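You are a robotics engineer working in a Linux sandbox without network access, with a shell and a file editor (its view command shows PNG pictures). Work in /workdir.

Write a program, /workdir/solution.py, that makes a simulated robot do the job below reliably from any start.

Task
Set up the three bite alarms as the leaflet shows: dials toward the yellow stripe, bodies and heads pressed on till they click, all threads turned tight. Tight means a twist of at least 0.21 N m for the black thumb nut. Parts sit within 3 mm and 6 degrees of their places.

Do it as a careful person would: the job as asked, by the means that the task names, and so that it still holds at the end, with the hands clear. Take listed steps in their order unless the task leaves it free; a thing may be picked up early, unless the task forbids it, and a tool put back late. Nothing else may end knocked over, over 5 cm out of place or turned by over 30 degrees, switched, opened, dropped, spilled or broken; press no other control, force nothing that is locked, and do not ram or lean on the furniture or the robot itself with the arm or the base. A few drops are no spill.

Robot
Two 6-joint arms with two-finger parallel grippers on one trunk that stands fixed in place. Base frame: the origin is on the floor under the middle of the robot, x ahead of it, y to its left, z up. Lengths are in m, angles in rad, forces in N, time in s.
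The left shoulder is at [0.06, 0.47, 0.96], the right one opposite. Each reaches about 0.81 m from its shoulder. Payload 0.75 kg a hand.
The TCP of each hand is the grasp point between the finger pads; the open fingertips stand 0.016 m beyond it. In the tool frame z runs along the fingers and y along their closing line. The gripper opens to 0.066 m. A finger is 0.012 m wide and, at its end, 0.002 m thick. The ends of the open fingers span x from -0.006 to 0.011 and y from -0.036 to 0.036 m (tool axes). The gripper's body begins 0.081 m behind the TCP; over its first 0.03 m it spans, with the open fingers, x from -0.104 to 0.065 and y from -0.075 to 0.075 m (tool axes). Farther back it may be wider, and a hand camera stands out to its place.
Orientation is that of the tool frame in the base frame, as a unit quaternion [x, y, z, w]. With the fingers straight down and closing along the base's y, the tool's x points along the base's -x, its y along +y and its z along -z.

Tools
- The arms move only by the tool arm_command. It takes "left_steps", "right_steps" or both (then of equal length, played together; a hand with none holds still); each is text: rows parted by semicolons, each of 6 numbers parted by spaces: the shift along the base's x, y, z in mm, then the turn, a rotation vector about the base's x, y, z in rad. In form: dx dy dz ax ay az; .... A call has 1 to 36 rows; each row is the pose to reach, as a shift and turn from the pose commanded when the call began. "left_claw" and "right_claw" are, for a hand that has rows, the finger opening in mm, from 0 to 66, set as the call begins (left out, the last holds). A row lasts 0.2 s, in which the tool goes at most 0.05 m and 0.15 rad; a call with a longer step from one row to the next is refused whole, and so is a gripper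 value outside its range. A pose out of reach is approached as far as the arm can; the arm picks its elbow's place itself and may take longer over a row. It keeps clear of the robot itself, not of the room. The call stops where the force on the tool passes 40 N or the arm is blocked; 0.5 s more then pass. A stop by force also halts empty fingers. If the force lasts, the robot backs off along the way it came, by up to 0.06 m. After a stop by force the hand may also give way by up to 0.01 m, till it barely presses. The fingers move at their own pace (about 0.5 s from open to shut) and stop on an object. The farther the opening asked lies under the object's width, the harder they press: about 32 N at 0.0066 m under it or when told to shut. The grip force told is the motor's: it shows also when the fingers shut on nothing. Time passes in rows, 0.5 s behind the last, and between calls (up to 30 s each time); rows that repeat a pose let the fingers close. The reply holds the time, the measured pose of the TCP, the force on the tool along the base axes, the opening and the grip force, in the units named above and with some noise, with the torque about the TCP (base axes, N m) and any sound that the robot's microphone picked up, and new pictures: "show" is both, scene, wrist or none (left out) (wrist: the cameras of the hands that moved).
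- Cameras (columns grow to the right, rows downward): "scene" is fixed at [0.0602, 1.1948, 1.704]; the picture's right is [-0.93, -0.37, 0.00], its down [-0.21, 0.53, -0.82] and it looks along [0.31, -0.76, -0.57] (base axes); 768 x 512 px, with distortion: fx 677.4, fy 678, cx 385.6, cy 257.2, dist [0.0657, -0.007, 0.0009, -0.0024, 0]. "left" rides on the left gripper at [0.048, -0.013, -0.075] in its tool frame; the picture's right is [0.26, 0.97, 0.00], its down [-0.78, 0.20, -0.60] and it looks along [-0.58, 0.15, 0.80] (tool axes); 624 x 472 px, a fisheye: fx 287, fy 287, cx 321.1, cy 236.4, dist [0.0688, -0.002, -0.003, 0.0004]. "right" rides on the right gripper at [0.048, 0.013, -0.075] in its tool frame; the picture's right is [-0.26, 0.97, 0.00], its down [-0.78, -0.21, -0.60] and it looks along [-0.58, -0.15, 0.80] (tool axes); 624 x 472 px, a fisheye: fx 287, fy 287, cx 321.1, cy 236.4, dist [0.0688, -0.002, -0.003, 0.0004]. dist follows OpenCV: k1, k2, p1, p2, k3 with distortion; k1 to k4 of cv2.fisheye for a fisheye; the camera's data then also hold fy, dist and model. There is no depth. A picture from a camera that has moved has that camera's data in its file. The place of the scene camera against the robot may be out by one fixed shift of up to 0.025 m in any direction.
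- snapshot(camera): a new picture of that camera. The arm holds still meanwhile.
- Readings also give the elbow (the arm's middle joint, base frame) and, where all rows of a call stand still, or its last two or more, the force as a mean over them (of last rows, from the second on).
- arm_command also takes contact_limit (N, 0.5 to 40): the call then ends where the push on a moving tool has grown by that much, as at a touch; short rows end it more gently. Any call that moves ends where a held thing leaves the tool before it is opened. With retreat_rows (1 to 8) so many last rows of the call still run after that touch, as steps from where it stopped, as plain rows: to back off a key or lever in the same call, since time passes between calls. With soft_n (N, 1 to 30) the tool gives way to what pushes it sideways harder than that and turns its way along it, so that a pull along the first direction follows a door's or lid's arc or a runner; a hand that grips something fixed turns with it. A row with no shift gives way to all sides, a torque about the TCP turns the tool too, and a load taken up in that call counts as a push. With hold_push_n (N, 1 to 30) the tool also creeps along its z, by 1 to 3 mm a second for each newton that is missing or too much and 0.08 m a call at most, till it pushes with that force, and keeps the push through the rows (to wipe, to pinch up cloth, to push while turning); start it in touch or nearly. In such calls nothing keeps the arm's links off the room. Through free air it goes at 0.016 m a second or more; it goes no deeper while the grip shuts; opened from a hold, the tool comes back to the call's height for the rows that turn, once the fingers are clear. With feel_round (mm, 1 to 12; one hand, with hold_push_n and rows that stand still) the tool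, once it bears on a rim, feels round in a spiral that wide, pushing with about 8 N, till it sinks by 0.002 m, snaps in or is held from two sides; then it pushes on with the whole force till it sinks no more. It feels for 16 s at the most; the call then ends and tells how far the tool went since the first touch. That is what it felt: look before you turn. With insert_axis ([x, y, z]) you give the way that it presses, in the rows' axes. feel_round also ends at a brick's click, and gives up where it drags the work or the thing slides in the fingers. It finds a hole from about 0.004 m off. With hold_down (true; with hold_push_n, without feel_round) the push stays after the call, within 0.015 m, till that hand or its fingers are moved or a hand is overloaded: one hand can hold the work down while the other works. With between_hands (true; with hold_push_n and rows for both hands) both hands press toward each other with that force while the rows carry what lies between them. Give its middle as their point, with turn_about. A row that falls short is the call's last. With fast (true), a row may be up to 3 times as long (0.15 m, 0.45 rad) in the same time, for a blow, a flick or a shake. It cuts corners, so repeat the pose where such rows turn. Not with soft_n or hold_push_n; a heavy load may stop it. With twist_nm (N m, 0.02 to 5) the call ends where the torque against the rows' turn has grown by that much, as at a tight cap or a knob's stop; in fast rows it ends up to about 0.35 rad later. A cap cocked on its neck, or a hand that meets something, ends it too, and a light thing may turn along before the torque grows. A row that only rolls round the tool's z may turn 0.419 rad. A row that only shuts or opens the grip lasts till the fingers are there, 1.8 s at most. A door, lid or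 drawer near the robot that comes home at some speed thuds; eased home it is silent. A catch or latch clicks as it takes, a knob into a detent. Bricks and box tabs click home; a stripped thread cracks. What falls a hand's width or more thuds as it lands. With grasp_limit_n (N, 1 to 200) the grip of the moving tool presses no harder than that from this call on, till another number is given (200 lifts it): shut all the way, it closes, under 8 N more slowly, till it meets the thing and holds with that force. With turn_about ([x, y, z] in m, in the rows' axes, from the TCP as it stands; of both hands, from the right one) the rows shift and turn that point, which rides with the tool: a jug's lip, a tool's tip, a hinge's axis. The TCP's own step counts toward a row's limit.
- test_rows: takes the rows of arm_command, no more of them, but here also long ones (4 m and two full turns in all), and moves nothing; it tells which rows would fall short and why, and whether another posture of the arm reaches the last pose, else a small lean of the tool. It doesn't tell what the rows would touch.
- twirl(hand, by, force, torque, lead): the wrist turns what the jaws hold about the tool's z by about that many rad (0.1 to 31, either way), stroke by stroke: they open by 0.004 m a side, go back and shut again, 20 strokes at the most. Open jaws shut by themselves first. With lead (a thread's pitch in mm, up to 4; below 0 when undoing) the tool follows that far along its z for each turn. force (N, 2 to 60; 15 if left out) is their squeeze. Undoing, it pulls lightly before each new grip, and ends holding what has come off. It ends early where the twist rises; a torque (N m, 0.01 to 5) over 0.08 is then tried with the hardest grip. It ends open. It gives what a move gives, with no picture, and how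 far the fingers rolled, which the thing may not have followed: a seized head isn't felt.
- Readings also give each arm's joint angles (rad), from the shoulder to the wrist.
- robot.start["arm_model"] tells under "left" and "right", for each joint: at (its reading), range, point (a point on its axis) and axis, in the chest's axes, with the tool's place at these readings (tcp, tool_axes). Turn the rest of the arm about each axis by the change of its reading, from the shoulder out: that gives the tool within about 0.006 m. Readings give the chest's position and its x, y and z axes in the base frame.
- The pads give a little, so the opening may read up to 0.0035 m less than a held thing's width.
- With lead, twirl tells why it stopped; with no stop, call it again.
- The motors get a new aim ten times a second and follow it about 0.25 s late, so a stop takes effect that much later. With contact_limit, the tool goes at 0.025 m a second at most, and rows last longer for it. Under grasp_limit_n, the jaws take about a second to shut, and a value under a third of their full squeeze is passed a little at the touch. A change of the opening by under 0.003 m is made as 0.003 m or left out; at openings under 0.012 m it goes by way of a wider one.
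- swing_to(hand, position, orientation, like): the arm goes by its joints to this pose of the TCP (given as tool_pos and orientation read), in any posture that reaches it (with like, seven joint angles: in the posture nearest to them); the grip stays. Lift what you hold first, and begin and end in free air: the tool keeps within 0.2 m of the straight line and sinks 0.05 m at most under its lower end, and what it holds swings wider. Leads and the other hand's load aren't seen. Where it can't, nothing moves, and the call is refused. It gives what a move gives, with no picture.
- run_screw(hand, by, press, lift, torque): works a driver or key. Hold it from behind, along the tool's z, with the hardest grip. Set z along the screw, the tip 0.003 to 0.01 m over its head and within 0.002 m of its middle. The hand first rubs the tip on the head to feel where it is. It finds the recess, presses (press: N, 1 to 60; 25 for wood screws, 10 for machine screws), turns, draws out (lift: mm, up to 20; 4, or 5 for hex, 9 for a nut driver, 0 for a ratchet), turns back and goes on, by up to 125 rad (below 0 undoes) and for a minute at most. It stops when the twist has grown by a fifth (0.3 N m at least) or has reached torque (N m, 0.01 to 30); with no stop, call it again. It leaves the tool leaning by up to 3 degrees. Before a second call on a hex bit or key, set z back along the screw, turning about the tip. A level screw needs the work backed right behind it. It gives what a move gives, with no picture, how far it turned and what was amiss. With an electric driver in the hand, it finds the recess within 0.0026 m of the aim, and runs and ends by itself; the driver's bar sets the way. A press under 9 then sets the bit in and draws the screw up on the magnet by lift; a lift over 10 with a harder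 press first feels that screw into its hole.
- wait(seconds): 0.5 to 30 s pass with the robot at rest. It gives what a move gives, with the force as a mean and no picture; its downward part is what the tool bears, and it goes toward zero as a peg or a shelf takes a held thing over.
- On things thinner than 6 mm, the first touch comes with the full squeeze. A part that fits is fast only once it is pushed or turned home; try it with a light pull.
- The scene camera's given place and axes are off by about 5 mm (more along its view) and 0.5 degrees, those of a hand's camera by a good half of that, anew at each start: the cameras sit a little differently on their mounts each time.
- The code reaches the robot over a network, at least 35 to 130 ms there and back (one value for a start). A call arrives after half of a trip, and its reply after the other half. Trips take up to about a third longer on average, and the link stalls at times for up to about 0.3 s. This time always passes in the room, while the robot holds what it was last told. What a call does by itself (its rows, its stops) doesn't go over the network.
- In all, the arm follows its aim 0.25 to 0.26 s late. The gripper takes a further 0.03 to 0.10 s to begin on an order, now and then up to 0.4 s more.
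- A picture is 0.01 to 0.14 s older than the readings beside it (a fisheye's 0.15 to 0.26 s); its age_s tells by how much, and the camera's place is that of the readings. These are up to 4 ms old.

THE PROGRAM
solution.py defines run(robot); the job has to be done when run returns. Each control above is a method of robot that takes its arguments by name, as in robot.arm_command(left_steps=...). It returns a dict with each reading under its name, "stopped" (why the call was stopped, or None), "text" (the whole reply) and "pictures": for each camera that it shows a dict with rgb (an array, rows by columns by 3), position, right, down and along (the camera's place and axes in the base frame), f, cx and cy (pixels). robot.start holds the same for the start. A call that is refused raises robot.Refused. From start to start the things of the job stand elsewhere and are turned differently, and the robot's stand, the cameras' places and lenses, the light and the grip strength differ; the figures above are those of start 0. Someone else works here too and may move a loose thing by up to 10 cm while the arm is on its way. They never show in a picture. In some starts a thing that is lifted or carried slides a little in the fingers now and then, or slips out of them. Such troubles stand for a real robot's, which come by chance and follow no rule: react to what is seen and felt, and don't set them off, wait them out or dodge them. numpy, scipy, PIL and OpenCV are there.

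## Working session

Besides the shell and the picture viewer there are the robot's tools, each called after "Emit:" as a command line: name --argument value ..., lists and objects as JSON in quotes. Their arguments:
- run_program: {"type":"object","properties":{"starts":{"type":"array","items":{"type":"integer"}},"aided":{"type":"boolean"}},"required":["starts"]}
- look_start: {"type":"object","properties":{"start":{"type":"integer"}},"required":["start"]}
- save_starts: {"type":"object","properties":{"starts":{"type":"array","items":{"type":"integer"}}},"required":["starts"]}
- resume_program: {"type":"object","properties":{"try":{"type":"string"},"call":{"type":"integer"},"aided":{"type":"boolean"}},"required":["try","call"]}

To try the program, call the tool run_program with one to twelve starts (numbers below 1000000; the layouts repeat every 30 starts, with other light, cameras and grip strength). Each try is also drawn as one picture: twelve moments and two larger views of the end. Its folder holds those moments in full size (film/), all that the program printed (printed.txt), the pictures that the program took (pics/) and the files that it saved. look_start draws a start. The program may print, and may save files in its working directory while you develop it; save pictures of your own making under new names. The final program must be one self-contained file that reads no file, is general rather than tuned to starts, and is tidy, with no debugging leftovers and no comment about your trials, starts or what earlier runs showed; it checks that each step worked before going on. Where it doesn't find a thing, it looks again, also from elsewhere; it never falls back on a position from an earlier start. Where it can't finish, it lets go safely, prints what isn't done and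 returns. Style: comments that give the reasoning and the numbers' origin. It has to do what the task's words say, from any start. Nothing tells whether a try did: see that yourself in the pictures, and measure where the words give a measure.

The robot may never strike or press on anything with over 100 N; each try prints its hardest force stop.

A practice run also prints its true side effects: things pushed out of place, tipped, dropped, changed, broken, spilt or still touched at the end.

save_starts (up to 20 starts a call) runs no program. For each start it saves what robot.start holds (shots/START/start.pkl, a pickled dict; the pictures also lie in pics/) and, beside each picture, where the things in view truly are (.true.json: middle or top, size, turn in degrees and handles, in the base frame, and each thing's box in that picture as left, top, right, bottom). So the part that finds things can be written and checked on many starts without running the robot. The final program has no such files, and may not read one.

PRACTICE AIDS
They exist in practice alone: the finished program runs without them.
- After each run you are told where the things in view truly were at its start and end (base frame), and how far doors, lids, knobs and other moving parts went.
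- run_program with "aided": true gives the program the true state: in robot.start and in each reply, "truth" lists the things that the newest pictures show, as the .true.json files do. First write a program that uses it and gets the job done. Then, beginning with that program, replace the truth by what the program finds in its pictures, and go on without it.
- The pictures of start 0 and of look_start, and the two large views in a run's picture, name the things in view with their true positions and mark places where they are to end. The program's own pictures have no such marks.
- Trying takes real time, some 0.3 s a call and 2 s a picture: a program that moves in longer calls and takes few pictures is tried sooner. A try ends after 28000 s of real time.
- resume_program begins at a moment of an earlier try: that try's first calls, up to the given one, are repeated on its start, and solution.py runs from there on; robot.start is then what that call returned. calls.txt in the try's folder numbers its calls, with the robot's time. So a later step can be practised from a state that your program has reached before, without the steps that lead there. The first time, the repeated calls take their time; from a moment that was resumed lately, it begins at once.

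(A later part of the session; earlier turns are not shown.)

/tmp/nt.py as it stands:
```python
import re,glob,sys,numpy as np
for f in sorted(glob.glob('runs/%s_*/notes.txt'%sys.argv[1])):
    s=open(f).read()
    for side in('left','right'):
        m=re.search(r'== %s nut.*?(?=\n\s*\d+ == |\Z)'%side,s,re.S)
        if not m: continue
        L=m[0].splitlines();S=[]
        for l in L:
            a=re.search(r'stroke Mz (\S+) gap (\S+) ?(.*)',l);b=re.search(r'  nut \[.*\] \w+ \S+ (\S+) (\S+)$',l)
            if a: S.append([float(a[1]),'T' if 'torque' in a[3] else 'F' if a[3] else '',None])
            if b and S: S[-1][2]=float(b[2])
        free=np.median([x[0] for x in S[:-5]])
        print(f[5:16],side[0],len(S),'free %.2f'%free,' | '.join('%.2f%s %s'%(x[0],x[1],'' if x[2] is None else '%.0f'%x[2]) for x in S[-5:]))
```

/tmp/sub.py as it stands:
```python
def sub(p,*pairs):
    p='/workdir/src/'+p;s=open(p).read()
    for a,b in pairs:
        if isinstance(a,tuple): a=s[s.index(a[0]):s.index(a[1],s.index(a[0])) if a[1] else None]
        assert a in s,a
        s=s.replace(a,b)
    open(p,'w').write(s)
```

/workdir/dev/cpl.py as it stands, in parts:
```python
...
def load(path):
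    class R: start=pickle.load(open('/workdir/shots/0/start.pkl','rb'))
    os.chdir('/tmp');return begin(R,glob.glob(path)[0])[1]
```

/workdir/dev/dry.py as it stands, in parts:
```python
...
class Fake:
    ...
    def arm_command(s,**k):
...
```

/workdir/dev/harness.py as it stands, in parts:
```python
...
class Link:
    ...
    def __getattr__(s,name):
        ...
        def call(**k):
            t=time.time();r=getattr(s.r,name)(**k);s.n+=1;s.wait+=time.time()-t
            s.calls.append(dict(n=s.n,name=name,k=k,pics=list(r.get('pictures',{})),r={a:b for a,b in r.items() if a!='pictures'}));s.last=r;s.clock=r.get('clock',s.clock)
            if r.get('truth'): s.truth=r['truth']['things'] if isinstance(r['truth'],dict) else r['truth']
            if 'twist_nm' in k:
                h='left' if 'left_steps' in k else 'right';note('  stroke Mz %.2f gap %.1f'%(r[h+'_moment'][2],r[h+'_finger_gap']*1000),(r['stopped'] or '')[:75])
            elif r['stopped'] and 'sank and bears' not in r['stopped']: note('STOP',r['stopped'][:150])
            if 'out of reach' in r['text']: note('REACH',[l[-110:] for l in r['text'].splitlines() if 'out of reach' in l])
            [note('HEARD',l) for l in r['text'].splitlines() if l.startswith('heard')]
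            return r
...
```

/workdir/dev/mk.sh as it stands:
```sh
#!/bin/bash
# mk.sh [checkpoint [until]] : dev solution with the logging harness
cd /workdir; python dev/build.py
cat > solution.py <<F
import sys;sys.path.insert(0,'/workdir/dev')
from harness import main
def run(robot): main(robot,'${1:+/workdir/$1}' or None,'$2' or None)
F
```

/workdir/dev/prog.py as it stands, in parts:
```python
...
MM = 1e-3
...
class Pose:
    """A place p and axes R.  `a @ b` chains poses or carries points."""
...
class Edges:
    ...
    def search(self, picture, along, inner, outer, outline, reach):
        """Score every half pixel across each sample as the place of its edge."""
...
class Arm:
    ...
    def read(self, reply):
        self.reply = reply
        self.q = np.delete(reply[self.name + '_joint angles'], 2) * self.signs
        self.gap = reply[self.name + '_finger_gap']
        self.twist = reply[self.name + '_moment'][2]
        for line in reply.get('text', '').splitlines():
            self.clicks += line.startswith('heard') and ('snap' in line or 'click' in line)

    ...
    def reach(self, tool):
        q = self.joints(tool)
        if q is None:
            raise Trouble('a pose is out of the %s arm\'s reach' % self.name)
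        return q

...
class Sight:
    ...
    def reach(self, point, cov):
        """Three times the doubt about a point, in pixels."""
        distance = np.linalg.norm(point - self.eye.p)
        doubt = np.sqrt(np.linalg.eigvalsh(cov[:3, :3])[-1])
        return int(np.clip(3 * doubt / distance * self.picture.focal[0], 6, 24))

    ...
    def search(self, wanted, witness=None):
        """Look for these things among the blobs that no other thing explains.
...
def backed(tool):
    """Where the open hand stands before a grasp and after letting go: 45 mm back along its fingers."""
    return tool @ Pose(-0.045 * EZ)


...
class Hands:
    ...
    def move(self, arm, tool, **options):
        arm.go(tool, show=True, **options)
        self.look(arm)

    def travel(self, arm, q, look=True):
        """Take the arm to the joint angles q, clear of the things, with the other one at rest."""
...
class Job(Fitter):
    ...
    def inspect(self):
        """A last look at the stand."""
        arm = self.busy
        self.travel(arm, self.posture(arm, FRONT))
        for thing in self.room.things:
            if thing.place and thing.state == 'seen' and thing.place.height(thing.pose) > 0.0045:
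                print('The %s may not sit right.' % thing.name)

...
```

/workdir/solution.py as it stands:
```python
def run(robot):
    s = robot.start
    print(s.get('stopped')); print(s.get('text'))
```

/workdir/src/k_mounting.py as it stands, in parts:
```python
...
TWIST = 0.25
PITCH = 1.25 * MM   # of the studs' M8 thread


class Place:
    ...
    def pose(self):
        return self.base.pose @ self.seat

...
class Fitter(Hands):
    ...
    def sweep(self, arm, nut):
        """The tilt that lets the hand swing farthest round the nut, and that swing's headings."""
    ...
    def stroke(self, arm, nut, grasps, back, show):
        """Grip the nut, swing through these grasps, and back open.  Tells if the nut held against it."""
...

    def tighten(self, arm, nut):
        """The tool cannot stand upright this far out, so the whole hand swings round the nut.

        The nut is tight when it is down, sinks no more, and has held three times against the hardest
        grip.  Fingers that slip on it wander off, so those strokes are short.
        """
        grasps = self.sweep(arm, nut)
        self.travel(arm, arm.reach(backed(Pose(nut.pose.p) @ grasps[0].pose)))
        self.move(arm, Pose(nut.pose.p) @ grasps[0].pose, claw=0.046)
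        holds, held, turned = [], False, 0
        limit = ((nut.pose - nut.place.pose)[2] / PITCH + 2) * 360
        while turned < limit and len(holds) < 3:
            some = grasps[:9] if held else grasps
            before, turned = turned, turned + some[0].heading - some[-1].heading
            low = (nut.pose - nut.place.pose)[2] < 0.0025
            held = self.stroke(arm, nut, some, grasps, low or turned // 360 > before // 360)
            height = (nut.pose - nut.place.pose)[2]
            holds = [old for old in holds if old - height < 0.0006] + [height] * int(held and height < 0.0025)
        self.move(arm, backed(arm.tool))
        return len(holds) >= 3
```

```bash
cd /workdir; cp dev/prog.py solution.py; cat > /tmp/nt2.py <<'E'
import re,glob,sys,numpy as np
rows=[]
for f in sorted(glob.glob('runs/0[23]*_*/notes.txt')):
    s=open(f).read()
    for side in('left','right'):
        m=re.search(r'== %s nut.*?(?=\n\s*\d+ == |\Z)'%side,s,re.S)
        if not m: continue
        S=[]
        for l in m[0].splitlines():
            a=re.search(r'stroke Mz (\S+) gap (\S+) ?(.*)',l);b=re.search(r'  nut \[\s*\S+\s+\S+\s+(\S+)\s*\] \w+ \S+(?: (\S+) (\S+))?$',l)
            if a: S.append([float(a[1]),'T' if 'torque' in a[3] else 'F' if a[3] else '',None,None,a[3][:18]])
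            if b and S: S[-1][2]=b[3] and float(b[3]);S[-1][3]=float(b[1])
        if not S or S[-1][2] is None: continue
        end=S[-1][2];k=len(S)-1
        while k>0 and S[k-1][2] is not None and abs((S[k-1][2]-end+180)%360-180)<14: k-=1
        free=S[:k]
        sw=re.search(r'sweep (.*)',m[0])
        print(f[5:-10],side[0],sw and sw[1],'| free n%d max %.2f stops %s |'%(len(free),max([x[0] for x in free] or [0]),''.join(x[1] for x in free)),'h%s'%(free[-1][3] if free else ''),
              ' '.join('%.2f%s(%d,%.1f)'%(x[0],x[1],(x[2]-end+180)%360-180,x[3]) for x in S[k:]))
E
python /tmp/nt2.py | tail -70
```

```text
020_start4 l 35 30 -95 | free n18 max 0.29 stops  | h0.9 0.27(6,0.9) 0.30(0,0.9)
020_start4 r 45 80 0 | free n27 max 0.19 stops  | h2.2 0.42(3,2.0) 0.41(2,2.0) 0.25(2,1.9) 0.21(0,1.8) 0.26(0,1.9)
021_start10 l 35 30 -95 | free n17 max 0.22 stops  | h0.2 0.49(2,-0.3) 0.38(1,-0.2) 0.57(0,-0.3)
021_start10 r 50 85 0 | free n26 max 0.22 stops  | h0.9 0.60(1,1.0) 0.46(1,0.9) 0.42(0,1.0)
021_start11 l 40 30 -95 | free n17 max 0.22 stops  | h0.7 0.40(12,0.4) 0.34(12,0.5) 0.08(11,0.5) -0.17F(8,0.6) 0.71(0,0.3)
021_start11 r 45 80 0 | free n31 max 0.48 stops  | h0.5 0.35(1,0.7) 0.24(1,0.6) 0.53(0,0.7)
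021_start12 l 40 30 -100 | free n16 max 0.21 stops  | h0.9 0.39(4,0.7) 0.43(0,0.5) 0.26(0,0.4)
021_start12 r 50 85 0 | free n26 max 0.18 stops  | h0.6 0.39(9,0.5) 0.11(3,0.4) 0.37(2,0.4) 0.00(1,0.6) 0.01(0,0.6) 0.35(0,0.5)
021_start14 l 40 30 -95 | free n17 max 0.21 stops  | h0.7 0.45(5,0.3) 0.38(5,0.3) 0.12(5,0.3) 0.45(0,0.4)
021_start14 r 45 80 0 | free n27 max 0.23 stops  | h0.0 0.04(2,0.1) 0.17(2,0.1) 0.32(1,0.2) 0.26(1,0.1) 0.19(1,0.0) 0.38(0,0.2)
021_start15 l 40 45 -100 | free n15 max 0.20 stops  | h1.4 0.52(10,0.7) 0.26(3,0.8) 0.46(0,0.8)
021_start15 r 50 70 20 | free n44 max 0.20 stops  | h0.7 0.29(4,0.5) 0.45(1,0.5) 0.03(0,0.6) 0.31(0,0.8)
021_start17 l 40 30 -95 | free n18 max 0.45 stops  | h0.5 0.26(0,0.3) 0.42(0,0.3)
021_start17 r 45 80 0 | free n27 max 0.27 stops  | h0.7 0.19(5,0.2) 0.43(4,0.3) 0.32(3,0.5) 0.21(3,0.5) -0.11F(1,0.4) 0.53(0,0.5)
021_start18 l 40 30 -95 | free n17 max 0.25 stops  | h0.7 0.34(13,0.3) 0.25(1,0.3) 0.66(1,0.1) 0.35(0,0.2)
021_start18 r 45 80 0 | free n27 max 0.16 stops  | h0.5 0.50(8,0.3) 0.28(3,0.4) 0.05(2,0.4) 0.17(1,0.5) 0.36(0,0.2)
021_start19 l 35 30 -95 | free n17 max 0.24 stops  | h0.6 0.67(3,0.4) 0.30(1,0.5) 0.23(1,0.3) 0.21(0,0.5) 0.62(0,0.5)
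021_start19 r 45 80 0 | free n28 max 0.36 stops  | h0.9 0.24(13,0.8) 0.08(11,0.9) 0.03(10,0.9) 0.36(10,0.8) 0.19(10,0.9) 0.08(9,0.7) -0.40F(9,0.7) 0.34(0,0.7)
026_start20 l 45 30 -95 | free n17 max 0.25 stops  | h0.8 0.50(0,0.3) 0.26(0,0.3) 0.39(0,0.2)
026_start20 r 50 80 0 | free n27 max 0.17 stops  | h0.3 0.27(5,0.2) 0.01(1,0.3) 0.37(0,0.3) 0.06(0,0.2) 0.31(0,0.4)
026_start21 l 40 25 -95 | free n18 max 0.19 stops  | h1.1 0.33(12,1.2) 0.42(12,1.0) 0.09(11,0.7) -0.15F(11,0.9) 0.45(0,0.7)
026_start21 r 45 80 0 | free n28 max 0.18 stops  | h0.7 0.40(9,0.7) 0.23(1,0.4) 0.48(0,0.3) 0.28(0,0.3)
026_start22 l 40 30 -95 | free n18 max 0.22 stops  | h0.7 0.45(1,0.3) 0.11(1,0.2) 0.42(0,0.4) -0.04(0,0.3) 0.49(0,0.2)
026_start22 r 45 80 0 | free n27 max 0.25 stops  | h0.4 0.45(12,0.1) 0.23(5,0.1) 0.26(3,0.3) 0.11(2,0.1) 0.45(0,0.3)
026_start23 l 40 30 -95 | free n17 max 0.21 stops  | h0.4 0.41(0,0.1) 0.28(0,0.0) 0.28(0,-0.1)
026_start23 r 45 80 0 | free n29 max 0.52 stops  | h0.3 0.22(4,0.6) -0.02(3,0.4) 0.32(3,0.5) 0.02(2,0.7) 0.01(1,0.4) 0.40(0,0.5)
026_start24 l 45 30 -95 | free n17 max 0.21 stops  | h0.6 0.60(3,0.4) 0.19(3,0.3) 0.40(1,0.2) 0.19(1,0.3) 0.43(0,0.2)
026_start24 r 45 80 0 | free n27 max 0.21 stops  | h0.9 0.06(13,0.9) 0.36(2,1.0) 0.28(1,0.7) 0.28(0,0.7)
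026_start25 l 40 30 -95 | free n17 max 0.21 stops  | h1.4 0.48(4,1.2) 0.32(1,1.0) 0.43(0,0.9)
026_start25 r 45 80 0 | free n28 max 0.18 stops  | h1.2 0.30(12,1.0) 0.32(11,1.1) 0.03(2,1.0) 0.43(0,0.9)
026_start26 l 40 30 -95 | free n22 max 0.43 stops FFF | h0.1 -0.14F(6,0.2) 0.66(5,0.3) 0.21(3,0.2) 0.68(2,0.3) 0.25(1,0.2) 0.57(0,0.3) 0.46(0,0.3)
026_start26 r 45 80 0 | free n27 max 0.20 stops  | h0.5 0.50(11,0.3) 0.37(0,0.4) 0.18(0,0.3) 0.40(0,0.4)
026_start27 l 45 30 -95 | free n21 max 0.29 stops  | h1.0 0.64(9,0.7) 0.13(4,0.4) -0.46F(1,0.4) 0.63(0,0.5) 0.35(0,0.6)
026_start27 r 50 80 0 | free n27 max 0.16 stops  | h0.7 0.19(13,0.8) 0.37(7,0.9) 0.02(6,0.9) 0.49(5,0.7) 0.08(5,0.9) 0.32(0,0.7)
026_start28 l 40 30 -95 | free n18 max 0.28 stops  | h0.8 0.69(1,0.4) 0.44(1,0.4) 0.30(0,0.3)
026_start28 r 45 80 0 | free n27 max 0.23 stops  | h0.7 0.35(4,0.6) 0.09(2,0.7) 0.19(1,0.7) 0.30(1,0.7) 0.15(0,0.6) 0.53(0,0.7)
026_start29 l 40 30 -95 | free n19 max 0.38 stops  | h0.7 0.43(6,0.7) 0.06(5,0.7) 0.05F(5,0.7) -0.18F(4,0.6) -0.01F(3,0.5) -0.04F(2,0.6) -0.20F(2,0.7) -0.02T(2,0.4) 0.35(1,0.6) 0.25(0,0.6) 0.58(0,0.6)
026_start29 r 50 80 0 | free n28 max 0.21 stops  | h1.0 0.50(2,1.1) -0.21F(2,1.3) -0.28F(1,1.0) -0.25F(1,1.0) 0.56(0,1.0) -0.24F(0,0.9) 0.47(0,0.9)
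032_start102 l 40 30 -100 | free n16 max 0.20 stops  | h0.6 0.64(4,0.2) 0.30(1,0.1) 0.50(0,-0.0)
032_start102 r 50 85 -5 | free n27 max 0.17 stops  | h0.4 0.20(5,0.3) 0.35(1,0.7) 0.21(1,0.5) 0.28(0,0.5) -0.07(0,0.6) 0.26(0,0.6)
```

```bash
cd /workdir; awk '/== left nut/,/== right nut/' runs/026_start26/notes.txt | tail -32 | cut -c1-110; grep -c STOP runs/02[1-9]*/notes.txt runs/032*/notes.txt | grep -v ':0'; grep -h STOP runs/026*/notes.txt | cut -c1-140 | head
```

```text
146   stroke Mz 0.22 gap 28.3 
148   nut [-0.2 -0.7  1.6] seen 0.87 0.872 -84.0
150   stroke Mz 0.20 gap 28.5 
152   nut [-0.2 -0.8  1.2] seen 0.90 0.871 151.0
154   stroke Mz 0.22 gap 28.8 
156   nut [-0.2 -0.8  0.8] seen 0.88 0.871 26.0
158   stroke Mz 0.43 gap 28.1 
160   nut [-0.3 -0.9  0.2] seen 0.89 0.87 -80.0
162   stroke Mz 0.07 gap 28.3 
164   nut [-0.3 -0.9  0.4] seen 0.89 0.87 -89.0
166   stroke Mz -0.37 gap 25.3 stopped in row 14 (left hand): the force on the tool passed its limit at 40
169   nut [-0.4 -0.9  0.1] seen 0.91 0.87 -88.0
171   stroke Mz -0.36 gap 25.3 stopped in row 14 (left hand): the force on the tool passed its limit at 40
174   nut [-0.4 -0.8  0.3] seen 0.87 0.87 -89.0
176   stroke Mz -0.03 gap 0.0 stopped in row 13 (left hand): the held thing left the tool; the commanded 
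179   nut [-0.4 -0.8  0.1] seen 0.90 0.87 -89.0
181   stroke Mz -0.14 gap 0.0 stopped in row 25 (left hand): the held thing left the tool; the commanded 
184   nut [-0.5 -0.9  0.2] seen 0.88 0.87 -101.0
186   stroke Mz 0.66 gap 28.1 
188   nut [-0.6 -0.9  0.3] seen 0.87 0.87 -102.0
189   sweep 40 30 -95
193   stroke Mz 0.21 gap 26.0 
195   nut [-0.6 -0.9  0.2] seen 0.88 0.87 -104.0
197   stroke Mz 0.68 gap 28.1 
199   nut [-0.6 -0.9  0.3] seen 0.88 0.87 -105.0
201   stroke Mz 0.25 gap 28.5 
203   nut [-0.6 -0.9  0.2] seen 0.90 0.87 -106.0
205   stroke Mz 0.57 gap 28.1 
207   nut [-0.6 -0.9  0.3] seen 0.87 0.87 -107.0
209   stroke Mz 0.46 gap 28.3 
211   nut [-0.5 -0.9  0.3] seen 0.90 0.87 -107.0
212 == right nut clock 754 real 966 wait 853
runs/021_start11/notes.txt:1
runs/021_start12/notes.txt:3
runs/021_start19/notes.txt:1
runs/022_start14/notes.txt:2
runs/023_start14/notes.txt:13
runs/024_start0/notes.txt:1
runs/026_start20/notes.txt:1
runs/026_start22/notes.txt:1
runs/026_start24/notes.txt:1
runs/032_start102/notes.txt:1
408 STOP stopped in row 5 (right hand): the held thing left the tool; the commanded pose is now the measured one
342 STOP stopped in row 5 (left hand): the held thing left the tool; the commanded pose is now the measured one
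 28 STOP stopped in row 5 (right hand): the held thing left the tool; the commanded pose is now the measured one
```

```bash
cd /workdir; cat > /tmp/nt3.py <<'E'
import pickle,glob,re,numpy as np
out=[]
for f in sorted(glob.glob('runs/02[16]_*/log.pkl')+glob.glob('runs/032_*/log.pkl')):
    import sys;sys.path.insert(0,'dev');import prog
    C=pickle.load(open(f,'rb'))['calls']
    for c in C:
        if 'twist_nm' in c['k']:
            h='left' if 'left_steps' in c['k'] else 'right';n=c['k'][h+'_steps'].count(';')+1
            if c['r']['stopped']:
                m=re.search(r'row (\d+)',c['r']['stopped']);last=c['k'][h+'_steps'].split(';')
                az=lambda r:np.degrees(float(r.split()[5]))
                print(f[5:16],h,c['n'],'row',m[1],'of',n,'turn at stop %.0f of %.0f'%(az(last[int(m[1])-1]),az(last[-1])),c['r']['stopped'][28:70])
E
python /tmp/nt3.py
```

```text
Traceback (most recent call last):
  File "/tmp/nt3.py", line 4, in <module>
    import sys;sys.path.insert(0,'dev');import prog
                                        ^^^^^^^^^^^
  File "/workdir/dev/prog.py", line 20, in <module>
    from scipy.spatial import ConvexHull
  File "scipy/spatial/_ckdtree.pyx", line 11, in init scipy.spatial._ckdtree
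  File "/tmp/nt.py", line 2, in <module>
    for f in sorted(glob.glob('runs/%s_*/notes.txt'%sys.argv[1])):
                                                    ~~~~~~~~^^^
IndexError: list index out of range
```

```bash
cd /workdir; mkdir -p /tmp/w; mv /tmp/nt.py /tmp/w/strokes.py; mv /tmp/nt3.py /tmp/w/nt3.py; python /tmp/w/nt3.py
```

```text
021_start11 left 180 row 26 of 30 turn at stop -120 of -125 ): the held thing left the tool; the comma
021_start17 right 343 row 10 of 22 turn at stop -37 of -77 d): the force on the tool passed its limit
021_start19 right 318 row 10 of 22 turn at stop -40 of -80 d): the force on the tool passed its limit
026_start21 left 270 row 23 of 30 turn at stop -108 of -122 ): the held thing left the tool; the comma
026_start26 left 166 row 14 of 30 turn at stop -60 of -128 ): the force on the tool passed its limit 
026_start26 left 171 row 14 of 30 turn at stop -60 of -128 ): the force on the tool passed its limit 
026_start26 left 176 row 13 of 30 turn at stop -60 of -128 ): the held thing left the tool; the comma
026_start26 left 181 row 25 of 30 turn at stop -117 of -128 ): the held thing left the tool; the comma
026_start27 left 173 row 14 of 31 turn at stop -61 of -129 ): the force on the tool passed its limit 
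026_start29 left 164 row 23 of 30 turn at stop -105 of -125 ): the held thing left the tool; the comma
026_start29 left 169 row 25 of 30 turn at stop -115 of -125 ): the held thing left the tool; the comma
026_start29 left 174 row 23 of 30 turn at stop -105 of -125 ): the held thing left the tool; the comma
026_start29 left 179 row 23 of 30 turn at stop -105 of -125 ): the held thing left the tool; the comma
026_start29 left 184 row 23 of 30 turn at stop -105 of -125 ): the held thing left the tool; the comma
026_start29 left 192 row 7 of 30 turn at stop -31 of -125 : the torque grew by the amount asked; the
026_start29 right 339 row 10 of 14 turn at stop -40 of -40 d): the force on the tool passed its limit
026_start29 right 344 row 9 of 22 turn at stop -40 of -81 ): the force on the tool passed its limit 
026_start29 right 349 row 10 of 22 turn at stop -40 of -81 d): the force on the tool passed its limit
026_start29 right 358 row 10 of 14 turn at stop -40 of -40 d): the force on the tool passed its limit
```

```bash
cd /workdir; cat > /tmp/w/phase.py <<'E'
import pickle,glob,re,numpy as np,sys
sys.path.insert(0,'dev');import prog
for f in sorted(glob.glob('runs/02[16]_*/log.pkl')+glob.glob('runs/032_*/log.pkl')):
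    C=pickle.load(open(f,'rb'))['calls']
    for h in('left','right'):
        S=[c for c in C if 'twist_nm' in c['k'] and h+'_steps' in c['k']]
        if not S: continue
        def things(c):
            t=c['r'].get('truth');return (t['things'] if isinstance(t,dict) else t) or []
        def at(cs,name):
            for c in cs:
                x=[x for x in things(c) if c['pics'] and name in x['name'] and abs(x['centre'][0]-.59)<.008 and x['centre'][2]>.8 and (x['centre'][1]>.075)==(h=='left') and x['centre'][1]>-.05]
                if x: return x[0]
        a=at([c for c in C if c['n']<S[0]['n']][::-1],'nut');b=at([c for c in C if c['n']>S[-1]['n']],'nut');p=at([c for c in C if c['n']>S[-1]['n']],'post')
        if a and b: print(f[5:16],h[0],'z0',a['centre'][2],'yaw0',a['yaw'],'tilt',a['tilt'],'end',b['yaw'],b['centre'][2],'post',p and p['yaw'],'turn %d'%((a['yaw']-b['yaw'])%360),'peak %.2f'%max(c['r'][h+'_moment'][2] for c in S),'free %.2f'%np.median([c['r'][h+'_moment'][2] for c in S[:12]]), 'grip %.0f'%np.median([c['r'][h+'_grasp_force'] for c in S]))
print(a)
E
python /tmp/w/phase.py
```

```text
021_start10 l z0 0.878 yaw0 -41.0 tilt 0 end -68.0 0.87 post -2.0 turn 27 peak 0.57 free 0.18 grip 33
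021_start10 r z0 0.878 yaw0 14.0 tilt 1 end -66.0 0.87 post 179.0 turn 80 peak 0.60 free 0.18 grip 33
021_start11 l z0 0.878 yaw0 -30.0 tilt 0 end -70.0 0.87 post -2.0 turn 40 peak 0.71 free 0.18 grip 33
021_start11 r z0 0.878 yaw0 10.0 tilt 0 end -108.0 0.87 post 179.0 turn 118 peak 0.53 free 0.12 grip 33
021_start12 l z0 0.878 yaw0 -24.0 tilt 1 end -45.0 0.87 post -2.0 turn 21 peak 0.43 free 0.10 grip 28
021_start12 r z0 0.878 yaw0 20.0 tilt 0 end -60.0 0.87 post 178.0 turn 80 peak 0.39 free 0.13 grip 28
021_start14 l z0 0.878 yaw0 -72.0 tilt 0 end -98.0 0.87 post -2.0 turn 26 peak 0.45 free 0.15 grip 24
021_start14 r z0 0.878 yaw0 2.0 tilt 0 end -24.0 0.87 post 177.0 turn 26 peak 0.38 free 0.10 grip 24
021_start15 l z0 0.878 yaw0 -42.0 tilt 1 end 151.0 0.87 post -2.0 turn 167 peak 0.52 free 0.17 grip 33
021_start15 r z0 0.878 yaw0 11.0 tilt 0 end -47.0 0.87 post -2.0 turn 58 peak 0.45 free 0.10 grip 33
021_start17 l z0 0.878 yaw0 6.0 tilt 0 end -93.0 0.87 post -2.0 turn 99 peak 0.45 free 0.20 grip 30
021_start17 r z0 0.878 yaw0 -69.0 tilt 1 end -95.0 0.87 post 178.0 turn 26 peak 0.53 free 0.15 grip 30
021_start18 l z0 0.878 yaw0 -38.0 tilt 0 end -73.0 0.87 post -2.0 turn 35 peak 0.66 free 0.20 grip 30
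021_start18 r z0 0.878 yaw0 20.0 tilt 1 end -43.0 0.871 post 179.0 turn 63 peak 0.50 free -0.05 grip 30
021_start19 l z0 0.878 yaw0 -45.0 tilt 0 end -71.0 0.87 post -2.0 turn 26 peak 0.67 free 0.21 grip 33
021_start19 r z0 0.878 yaw0 39.0 tilt 1 end -38.0 0.87 post 178.0 turn 77 peak 0.36 free 0.11 grip 33
026_start20 l z0 0.878 yaw0 -76.0 tilt 0 end -158.0 0.87 post -2.0 turn 82 peak 0.50 free 0.22 grip 32
026_start20 r z0 0.878 yaw0 17.0 tilt 0 end -4.0 0.87 post 179.0 turn 21 peak 0.37 free 0.08 grip 32
026_start21 l z0 0.878 yaw0 -42.0 tilt 0 end -138.0 0.87 post -2.0 turn 96 peak 0.45 free 0.08 grip 33
026_start21 r z0 0.878 yaw0 9.0 tilt 1 end -139.0 0.87 post 178.0 turn 148 peak 0.48 free 0.10 grip 33
026_start22 l z0 0.878 yaw0 36.0 tilt 0 end -93.0 0.87 post -2.0 turn 129 peak 0.49 free 0.17 grip 29
026_start22 r z0 0.878 yaw0 6.0 tilt 0 end -52.0 0.871 post 178.0 turn 58 peak 0.45 free 0.11 grip 29
026_start23 l z0 0.878 yaw0 -61.0 tilt 0 end -98.0 0.87 post -1.0 turn 37 peak 0.41 free 0.18 grip 28
026_start23 r z0 0.878 yaw0 -14.0 tilt 1 end -53.0 0.87 post 177.0 turn 39 peak 0.52 free 0.17 grip 28
026_start24 l z0 0.878 yaw0 -22.0 tilt 0 end -48.0 0.87 post -2.0 turn 26 peak 0.60 free 0.17 grip 29
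026_start24 r z0 0.878 yaw0 10.0 tilt 0 end -59.0 0.87 post 178.0 turn 69 peak 0.36 free 0.10 grip 29
026_start25 l z0 0.878 yaw0 37.0 tilt 0 end 14.0 0.87 post -2.0 turn 23 peak 0.48 free 0.16 grip 29
026_start25 r z0 0.878 yaw0 25.0 tilt 1 end -25.0 0.87 post 177.0 turn 50 peak 0.43 free 0.08 grip 29
026_start26 l z0 0.878 yaw0 -3.0 tilt 0 end -107.0 0.87 post -2.0 turn 104 peak 0.68 free 0.19 grip 33
026_start26 r z0 0.878 yaw0 45.0 tilt 0 end -24.0 0.87 post 177.0 turn 69 peak 0.50 free 0.11 grip 33
026_start27 l z0 0.878 yaw0 -53.0 tilt 1 end 154.0 0.87 post -2.0 turn 153 peak 0.64 free 0.23 grip 29
026_start27 r z0 0.878 yaw0 -7.0 tilt 1 end -53.0 0.87 post 179.0 turn 46 peak 0.49 free 0.06 grip 29
026_start28 l z0 0.878 yaw0 15.0 tilt 0 end -76.0 0.87 post -2.0 turn 91 peak 0.69 free 0.20 grip 28
026_start28 r z0 0.878 yaw0 -39.0 tilt 0 end -66.0 0.87 post 178.0 turn 27 peak 0.53 free 0.03 grip 28
026_start29 l z0 0.878 yaw0 7.0 tilt 0 end -34.0 0.87 post -2.0 turn 41 peak 0.58 free 0.16 grip 30
026_start29 r z0 0.878 yaw0 33.0 tilt 1 end -37.0 0.87 post 178.0 turn 70 peak 0.56 free 0.12 grip 30
032_start10 l z0 0.878 yaw0 29.0 tilt 0 end 6.0 0.87 post -2.0 turn 23 peak 0.64 free 0.11 grip 33
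032_start10 r z0 0.878 yaw0 18.0 tilt 0 end -60.0 0.87 post 178.0 turn 78 peak 0.35 free 0.12 grip 33
{'name': 'black thumb nut', 'centre': [0.59, -0.02, 0.878], 'size': [0.03, 0.03, 0.017], 'yaw': 18.0, 'tilt': 0, 'foot_top_z': [0.869, 0.886]}
```

```bash
cd /workdir; cat > dev/curve.py <<'E'
import pickle, sys, numpy as np
sys.path.insert(0,'/workdir/dev')
from scipy.spatial.transform import Rotation as R
def curve(robot, run, n, upto, step):
    """replay stroke call n of a logged run in small steps; print twist against the nut's true yaw"""
    import prog
    C={c['n']:c for c in pickle.load(open('/workdir/runs/%s/log.pkl'%run,'rb'))['calls']}
    k=C[n]['k'];h='left' if 'left_steps' in k else 'right'
    rows=np.array([[float(x) for x in r.split()] for r in k[h+'_steps'].split(';')]);rows=np.vstack([np.zeros(6),rows])
    ang=np.maximum.accumulate(-np.degrees(rows[:,5]))+np.arange(len(rows))*1e-3
    at=lambda a:np.array([np.interp(a,ang,rows[:,i]) for i in range(6)])
    last=np.zeros(6);a0=0
    for a in [upto]+list(np.arange(upto+step,ang[-1],step)):
        pts=[r for r,x in zip(rows,ang) if a0<x<a]+[at(a)]*3
        s=';'.join(' '.join('%.6f'%x for x in np.r_[p[:3]-last[:3],(R.from_rotvec(p[3:])*R.from_rotvec(last[3:]).inv()).as_rotvec()]) for p in pts)
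        r=robot.arm_command(**{h+'_steps':s},show='wrist');last=at(a);a0=a
        t=r['truth'];t=t['things'] if isinstance(t,dict) else t
        near=lambda name:[x['yaw'] for x in t if name in x['name'] and (x['centre'][1]>.075)==(h=='left') and x['centre'][2]>.8]
        print('%3d'%a,'nut',near('nut'),'post',near('post'),'Mz %.2f'%r[h+'_moment'][2],'F',np.round(r[h+'_ft_force']).astype(int).tolist(),'gap %.1f'%(r[h+'_finger_gap']*1000),(r['stopped'] or '')[28:60])
        if r['stopped']: break
E
cat > solution.py <<'E'
import sys;sys.path.insert(0,'/workdir/dev')
from curve import curve
def run(robot): curve(robot,'032_start102',181,58,3)
E
```

```text
(no output)
```

Emit:
resume_program --try "032_start102" --call 180 --aided true

```text
start 102: the program ran to its end; ended at 710 s after 23 calls; force stops 1, the hardest at 40 N; side effects: bz nut0 is still touched; picture: runs/034_start102/film.png
truly, at the start (base frame, m): square post middle [0.61, -0.218, 0.81], turned -90.0 degrees; square post middle [0.61, -0.282, 0.81], turned -90.0 degrees; buzz bar middle [0.498, 0.026, 0.754], turned -75.0 degrees; alarm battery middle [0.54, -0.316, 0.764], turned -75.0 degrees; alarm battery middle [0.49, -0.367, 0.764], turned -122.0 degrees; alarm battery middle [0.605, -0.348, 0.764], turned -65.0 degrees; black thumb nut middle [0.401, -0.157, 0.748], turned -59.0 degrees; black thumb nut middle [0.526, -0.189, 0.748], turned -71.0 degrees; red alarm body middle [0.373, 0.274, 0.773], turned -98.0 degrees; red alarm head middle [0.497, 0.382, 0.77], turned -82.0 degrees; green alarm body middle [0.409, 0.386, 0.773], turned -56.0 degrees; green alarm head middle [0.613, 0.321, 0.77], turned -87.0 degrees; blue alarm body middle [0.593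, 0.213, 0.773], turned -81.0 degrees; blue alarm head middle [0.483, 0.304, 0.77], turned -123.0 degrees
truly, at the end (base frame, m): square post middle [0.589, -0.02, 0.812], turned 180.0 degrees; square post middle [0.591, 0.12, 0.812], turned -3.0 degrees; buzz bar middle [0.589, 0.05, 0.862], turned -92.0 degrees; alarm battery middle [0.54, -0.316, 0.764], turned -75.0 degrees; alarm battery middle [0.49, -0.367, 0.764], turned -122.0 degrees; alarm battery middle [0.605, -0.348, 0.764], turned -65.0 degrees; black thumb nut middle [0.591, 0.12, 0.87], turned 10.0 degrees; black thumb nut middle [0.526, -0.189, 0.748], turned -71.0 degrees; red alarm body middle [0.373, 0.274, 0.773], turned -98.0 degrees; red alarm head middle [0.497, 0.382, 0.77], turned -82.0 degrees; green alarm body middle [0.409, 0.386, 0.773], turned -56.0 degrees; green alarm head middle [0.613, 0.321, 0.77], turned -87.0 degrees; blue alarm body middle [0.331, 0.355, 0.773], turned -66.0 degrees; blue alarm head middle [0.483, 0.304, 0.77], turned -123.0 degrees; leaflet middle [0.815, 0.424, 0.873], turned -105.0 degrees
 58 nut [56.0] post [-2.0] Mz -0.01 F [3, -3, -8] gap 28.8 
 61 nut [53.0] post [-2.0] Mz 0.06 F [2, -3, -8] gap 28.8 
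 64 nut [50.0] post [-2.0] Mz 0.02 F [5, -5, -8] gap 28.8 
 67 nut [46.0] post [-2.0] Mz 0.04 F [0, -2, -4] gap 28.8 
 70 nut [44.0] post [-2.0] Mz 0.07 F [-8, 4, 3] gap 28.8 
 73 nut [40.0] post [-2.0] Mz 0.11 F [-8, 3, 4] gap 28.8 
 76 nut [38.0] post [-3.0] Mz 0.14 F [-9, 2, 2] gap 28.8 
 79 nut [34.0] post [-3.0] Mz 0.15 F [-8, 2, 0] gap 28.8 
 82 nut [31.0] post [-3.0] Mz 0.20 F [-9, 2, 1] gap 28.8 
 85 nut [28.0] post [-3.0] Mz 0.24 F [-9, 2, 1] gap 28.8 
 88 nut [25.0] post [-3.0] Mz 0.30 F [-10, 2, 0] gap 28.8 
 91 nut [23.0] post [-3.0] Mz 0.31 F [-11, 3, 0] gap 28.8 
 94 nut [20.0] post [-3.0] Mz 0.36 F [-10, 3, 2] gap 28.8 
 97 nut [17.0] post [-3.0] Mz 0.39 F [-11, 3, 0] gap 28.8 
100 nut [15.0] post [-3.0] Mz 0.45 F [-13, 2, 2] gap 28.8 
103 nut [15.0] post [-3.0] Mz 0.30 F [-6, 2, 3] gap 28.8 
106 nut [15.0] post [-3.0] Mz 0.41 F [-10, 2, 1] gap 28.8 
109 nut [15.0] post [-3.0] Mz 0.41 F [-14, 5, 1] gap 28.5 
112 nut [15.0] post [-3.0] Mz 0.34 F [-14, 4, 1] gap 28.5 
115 nut [15.0] post [-3.0] Mz 0.36 F [-16, 4, 1] gap 28.2 
118 nut [14.0] post [-3.0] Mz 0.44 F [-18, 5, 0] gap 28.2 
121 nut [12.0] post [-3.0] Mz 0.49 F [-17, 4, 1] gap 27.9 
124 nut [10.0] post [-3.0] Mz 0.63 F [-17, 5, 0] gap 27.9
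```

```bash
cd /workdir; cat > solution.py <<'E'
import sys;sys.path.insert(0,'/workdir/dev')
from curve import curve
def run(robot): curve(robot,'032_start102',326,4,4)
E
```

```text
(no output)
```

Emit:
resume_program --try "031_start102" --call 305 --aided true

```text
start 102: the program ran to its end; ended at 1216 s after 22 calls; force stops 2, the hardest at 40 N; side effects: bz nut1 is still touched; picture: runs/035_start102/film.png
truly, at the start (base frame, m): square post middle [0.61, -0.218, 0.81], turned -90.0 degrees; square post middle [0.61, -0.282, 0.81], turned -90.0 degrees; buzz bar middle [0.498, 0.026, 0.754], turned -75.0 degrees; alarm battery middle [0.54, -0.316, 0.764], turned -75.0 degrees; alarm battery middle [0.49, -0.367, 0.764], turned -122.0 degrees; alarm battery middle [0.605, -0.348, 0.764], turned -65.0 degrees; black thumb nut middle [0.401, -0.157, 0.748], turned -59.0 degrees; black thumb nut middle [0.526, -0.189, 0.748], turned -71.0 degrees; red alarm body middle [0.373, 0.274, 0.773], turned -98.0 degrees; red alarm head middle [0.497, 0.382, 0.77], turned -82.0 degrees; green alarm body middle [0.409, 0.386, 0.773], turned -56.0 degrees; green alarm head middle [0.613, 0.321, 0.77], turned -87.0 degrees; blue alarm body middle [0.593, 0.213, 0.773], turned -81.0 degrees; blue alarm head middle [0.483, 0.304, 0.77], turned -123.0 degrees
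truly, at the end (base frame, m): square post middle [0.589, -0.021, 0.812], turned 178.0 degrees; square post middle [0.589, 0.119, 0.814], turned -1.0 degrees; buzz bar middle [0.588, 0.049, 0.863], turned -90.0 degrees; alarm battery middle [0.54, -0.316, 0.764], turned -75.0 degrees; alarm battery middle [0.49, -0.367, 0.764], turned -122.0 degrees; alarm battery middle [0.605, -0.348, 0.764], turned -65.0 degrees; black thumb nut middle [0.587, 0.119, 0.872], turned -5.0 degrees; black thumb nut middle [0.587, -0.022, 0.871], turned -64.0 degrees; red alarm body middle [0.373, 0.274, 0.773], turned -98.0 degrees; red alarm head middle [0.497, 0.382, 0.77], turned -82.0 degrees; green alarm body middle [0.409, 0.386, 0.773], turned -56.0 degrees; green alarm head middle [0.613, 0.321, 0.77], turned -87.0 degrees; blue alarm body middle [0.331, 0.356, 0.773], turned -66.0 degrees; blue alarm head middle [0.483, 0.304, 0.77], turned -123.0 degrees
  4 nut [-62.0] post [178.0] Mz 0.40 F [19, 10, -4] gap 28.5 
  8 nut [-62.0] post [178.0] Mz 0.27 F [21, 12, -4] gap 28.2 
 12 nut [-62.0] post [178.0] Mz 0.39 F [15, 8, -6] gap 27.9 
 16 nut [-62.0] post [178.0] Mz 0.58 F [18, 10, -4] gap 27.9 
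 20 nut [-62.0] post [178.0] Mz 0.52 F [20, 13, -7] gap 28.2 
 24 nut [-62.0] post [178.0] Mz 0.58 F [21, 15, -6] gap 28.5 
 28 nut [-62.0] post [178.0] Mz 0.62 F [23, 16, -8] gap 28.5 
 32 nut [-63.0] post [178.0] Mz 0.46 F [25, 18, -7] gap 28.2 
 36 nut [-63.0] post [178.0] Mz 0.46 F [28, 21, -9] gap 27.6 
 40 nut [-63.0] post [178.0] Mz 0.09 F [29, 22, -8] gap 27.9 
 44 nut [-63.0] post [178.0] Mz 0.05 F [26, 19, -4] gap 27.9 
 48 nut [-63.0] post [178.0] Mz 0.11 F [19, 15, -2] gap 27.9 
 52 nut [-63.0] post [178.0] Mz 0.29 F [-6, -9, 1] gap 28.2 
 56 nut [-63.0] post [178.0] Mz 0.31 F [-2, -4, 2] gap 28.2 
 60 nut [-63.0] post [178.0] Mz 0.37 F [-3, -6, 0] gap 28.2 
 64 nut [-63.0] post [178.0] Mz 0.36 F [-1, -5, 0] gap 27.9 
 68 nut [-64.0] post [178.0] Mz 0.52 F [3, -2, 0] gap 27.6 
 72 nut [-64.0] post [178.0] Mz 0.53 F [4, -4, 0] gap 27.6 
 76 nut [-64.0] post [178.0] Mz 0.52 F [2, -4, 0] gap 27.6 
 80 nut [-64.0] post [178.0] Mz 0.47 F [4, -5, 0] gap 26.7 
 84 nut [-64.0] post [178.0] Mz 0.30 F [-3, -10, -1] gap 26.0 
 88 nut [-64.0] post [178.0] Mz 0.20 F [8, 1, 1] gap 25.4
```

```bash
cd /workdir; PYTHONPATH=/tmp python - <<'E'
from sub import sub
import inspect; print(inspect.signature(sub))
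E
cat /tmp/sub.py
```

```text
(p, *pairs)
def sub(p,*pairs):
    p='/workdir/src/'+p;s=open(p).read()
    for a,b in pairs:
        if isinstance(a,tuple): a=s[s.index(a[0]):s.index(a[1],s.index(a[0])) if a[1] else None]
        assert a in s,a
        s=s.replace(a,b)
    open(p,'w').write(s)
```

```bash
cd /workdir; PYTHONPATH=/tmp python - <<'E'
from sub import sub
sub('k_mounting.py',
(('    def tighten(self, arm, nut):',None),'''    def tighten(self, arm, nut):
        """The tool cannot stand upright this far out, so the whole hand swings round the nut.

        The nut is tight when it is down and has held against the hardest grip three times in a row.
        Fingers that slip on it wander off, which spoils the twist reading and drags at the stand
        from about 35 degrees on.  So near the end each full stroke is followed by checks of 20.
        """
        grasps = self.sweep(arm, nut)
        self.travel(arm, arm.reach(backed(Pose(nut.pose.p) @ grasps[0].pose)))
        self.move(arm, Pose(nut.pose.p) @ grasps[0].pose, claw=0.046)

        def height():
            return (nut.pose - nut.place.pose)[2]

        turned, limit = 0, (height() / PITCH + 2) * 360
        while turned < limit:
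            before, turned = turned, turned + grasps[0].heading - grasps[-1].heading
            self.stroke(arm, nut, grasps, grasps, height() < DOWN or turned // 360 > before // 360)
            if all(height() < DOWN and self.stroke(arm, nut, grasps[:5], grasps, True) for _ in range(3)):
                break
        else:
            turned = None
        self.move(arm, backed(arm.tool))
        return turned is not None
'''),
("PITCH = 1.25 * MM   # of the studs' M8 thread\n","PITCH = 1.25 * MM   # of the studs' M8 thread\nDOWN = 2.5 * MM     # a nut that is home may still be seen this high\n"))
sub('k_mounting.py',(('        turned, limit = 0,',None),'''        tight, turned, limit = False, 0, (height() / PITCH + 2) * 360
        while not tight and turned < limit:
            before, turned = turned, turned + grasps[0].heading - grasps[-1].heading
            self.stroke(arm, nut, grasps, grasps, height() < DOWN or turned // 360 > before // 360)
            tight = all(height() < DOWN and self.stroke(arm, nut, grasps[:5], grasps, True) for _ in range(3))
        self.move(arm, backed(arm.tool))
        return tight
'''))
E
sed -i "s/note('  stroke Mz %.2f gap %.1f'%(r\[h+'_moment'\]\[2\],r\[h+'_finger_gap'\]\*1000),/note('  stroke Mz %.2f gap %.1f'%(r[h+'_moment'][2],r[h+'_finger_gap']*1000),'short' if abs(float(k[h+'_steps'].split()[-1]))<.5 else 'long',/" dev/harness.py; grep -n "stroke Mz" dev/harness.py; tail -45 src/k_mounting.py; bash dev/mk.sh "" "red body"; python -c "import sys;sys.path.insert(0,'dev');import harness"
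```

```text
17:                h='left' if 'left_steps' in k else 'right';note('  stroke Mz %.2f gap %.1f'%(r[h+'_moment'][2],r[h+'_finger_gap']*1000),'short' if abs(float(k[h+'_steps'].split()[-1]))<.5 else 'long',(r['stopped'] or '')[:75])
            for free, run in itertools.groupby(grasps, lambda grasp: space.cost(
                    Pose(nut.place.pose.p + 0.004 * EZ), grasp.pose, 0.046, 0) < 5):
                best = max(best, list(run) * int(free), key=len)
        if len(best) < 5:
            raise Defeat('no room to turn the nut')
        return best

    def stroke(self, arm, nut, grasps, back, show):
        """Grip the nut, swing through these grasps, and back open.  Tells if the nut held against it."""
        def arc(some, sink=0.0):
            return [arm.reach(Pose(nut.pose.p - sink * EZ) @ grasp.pose) for grasp in some]

        arm.set_claw(0, 2)
        arm.follow(arc(grasps[2::2] + grasps[-1:], 0.001), push=0, twist_nm=TWIST)
        held = arm.twist > TWIST or 'torque' in (arm.stopped or '')
        heading = np.arctan2(arm.tool.R[1, 2], arm.tool.R[0, 2]) / DEG
        self.room.belief.loosen(nut, spread((0.1, 0.1, 0.5), 0.1))
        arm.send([arm.neutral], claw=0.046, rest=2)
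        way = [grasp for grasp in back[::-2] if grasp.heading > heading] + back[:1]
        arm.follow(arc(way), show=show or held)
        if show or held:
            self.look(arm)
        return held

    def tighten(self, arm, nut):
        """The tool cannot stand upright this far out, so the whole hand swings round the nut.

        The nut is tight when it is down and has held against the hardest grip three times in a row.
        Fingers that slip on it wander off, which spoils the twist reading and drags at the stand
        from about 35 degrees on.  So near the end each full stroke is followed by checks of 20.
        """
        grasps = self.sweep(arm, nut)
        self.travel(arm, arm.reach(backed(Pose(nut.pose.p) @ grasps[0].pose)))
        self.move(arm, Pose(nut.pose.p) @ grasps[0].pose, claw=0.046)

        def height():
            return (nut.pose - nut.place.pose)[2]

        tight, turned, limit = False, 0, (height() / PITCH + 2) * 360
        while not tight and turned < limit:
            before, turned = turned, turned + grasps[0].heading - grasps[-1].heading
            self.stroke(arm, nut, grasps, grasps, height() < DOWN or turned // 360 > before // 360)
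            tight = all(height() < DOWN and self.stroke(arm, nut, grasps[:5], grasps, True) for _ in range(3))
        self.move(arm, backed(arm.tool))
        return tight
```

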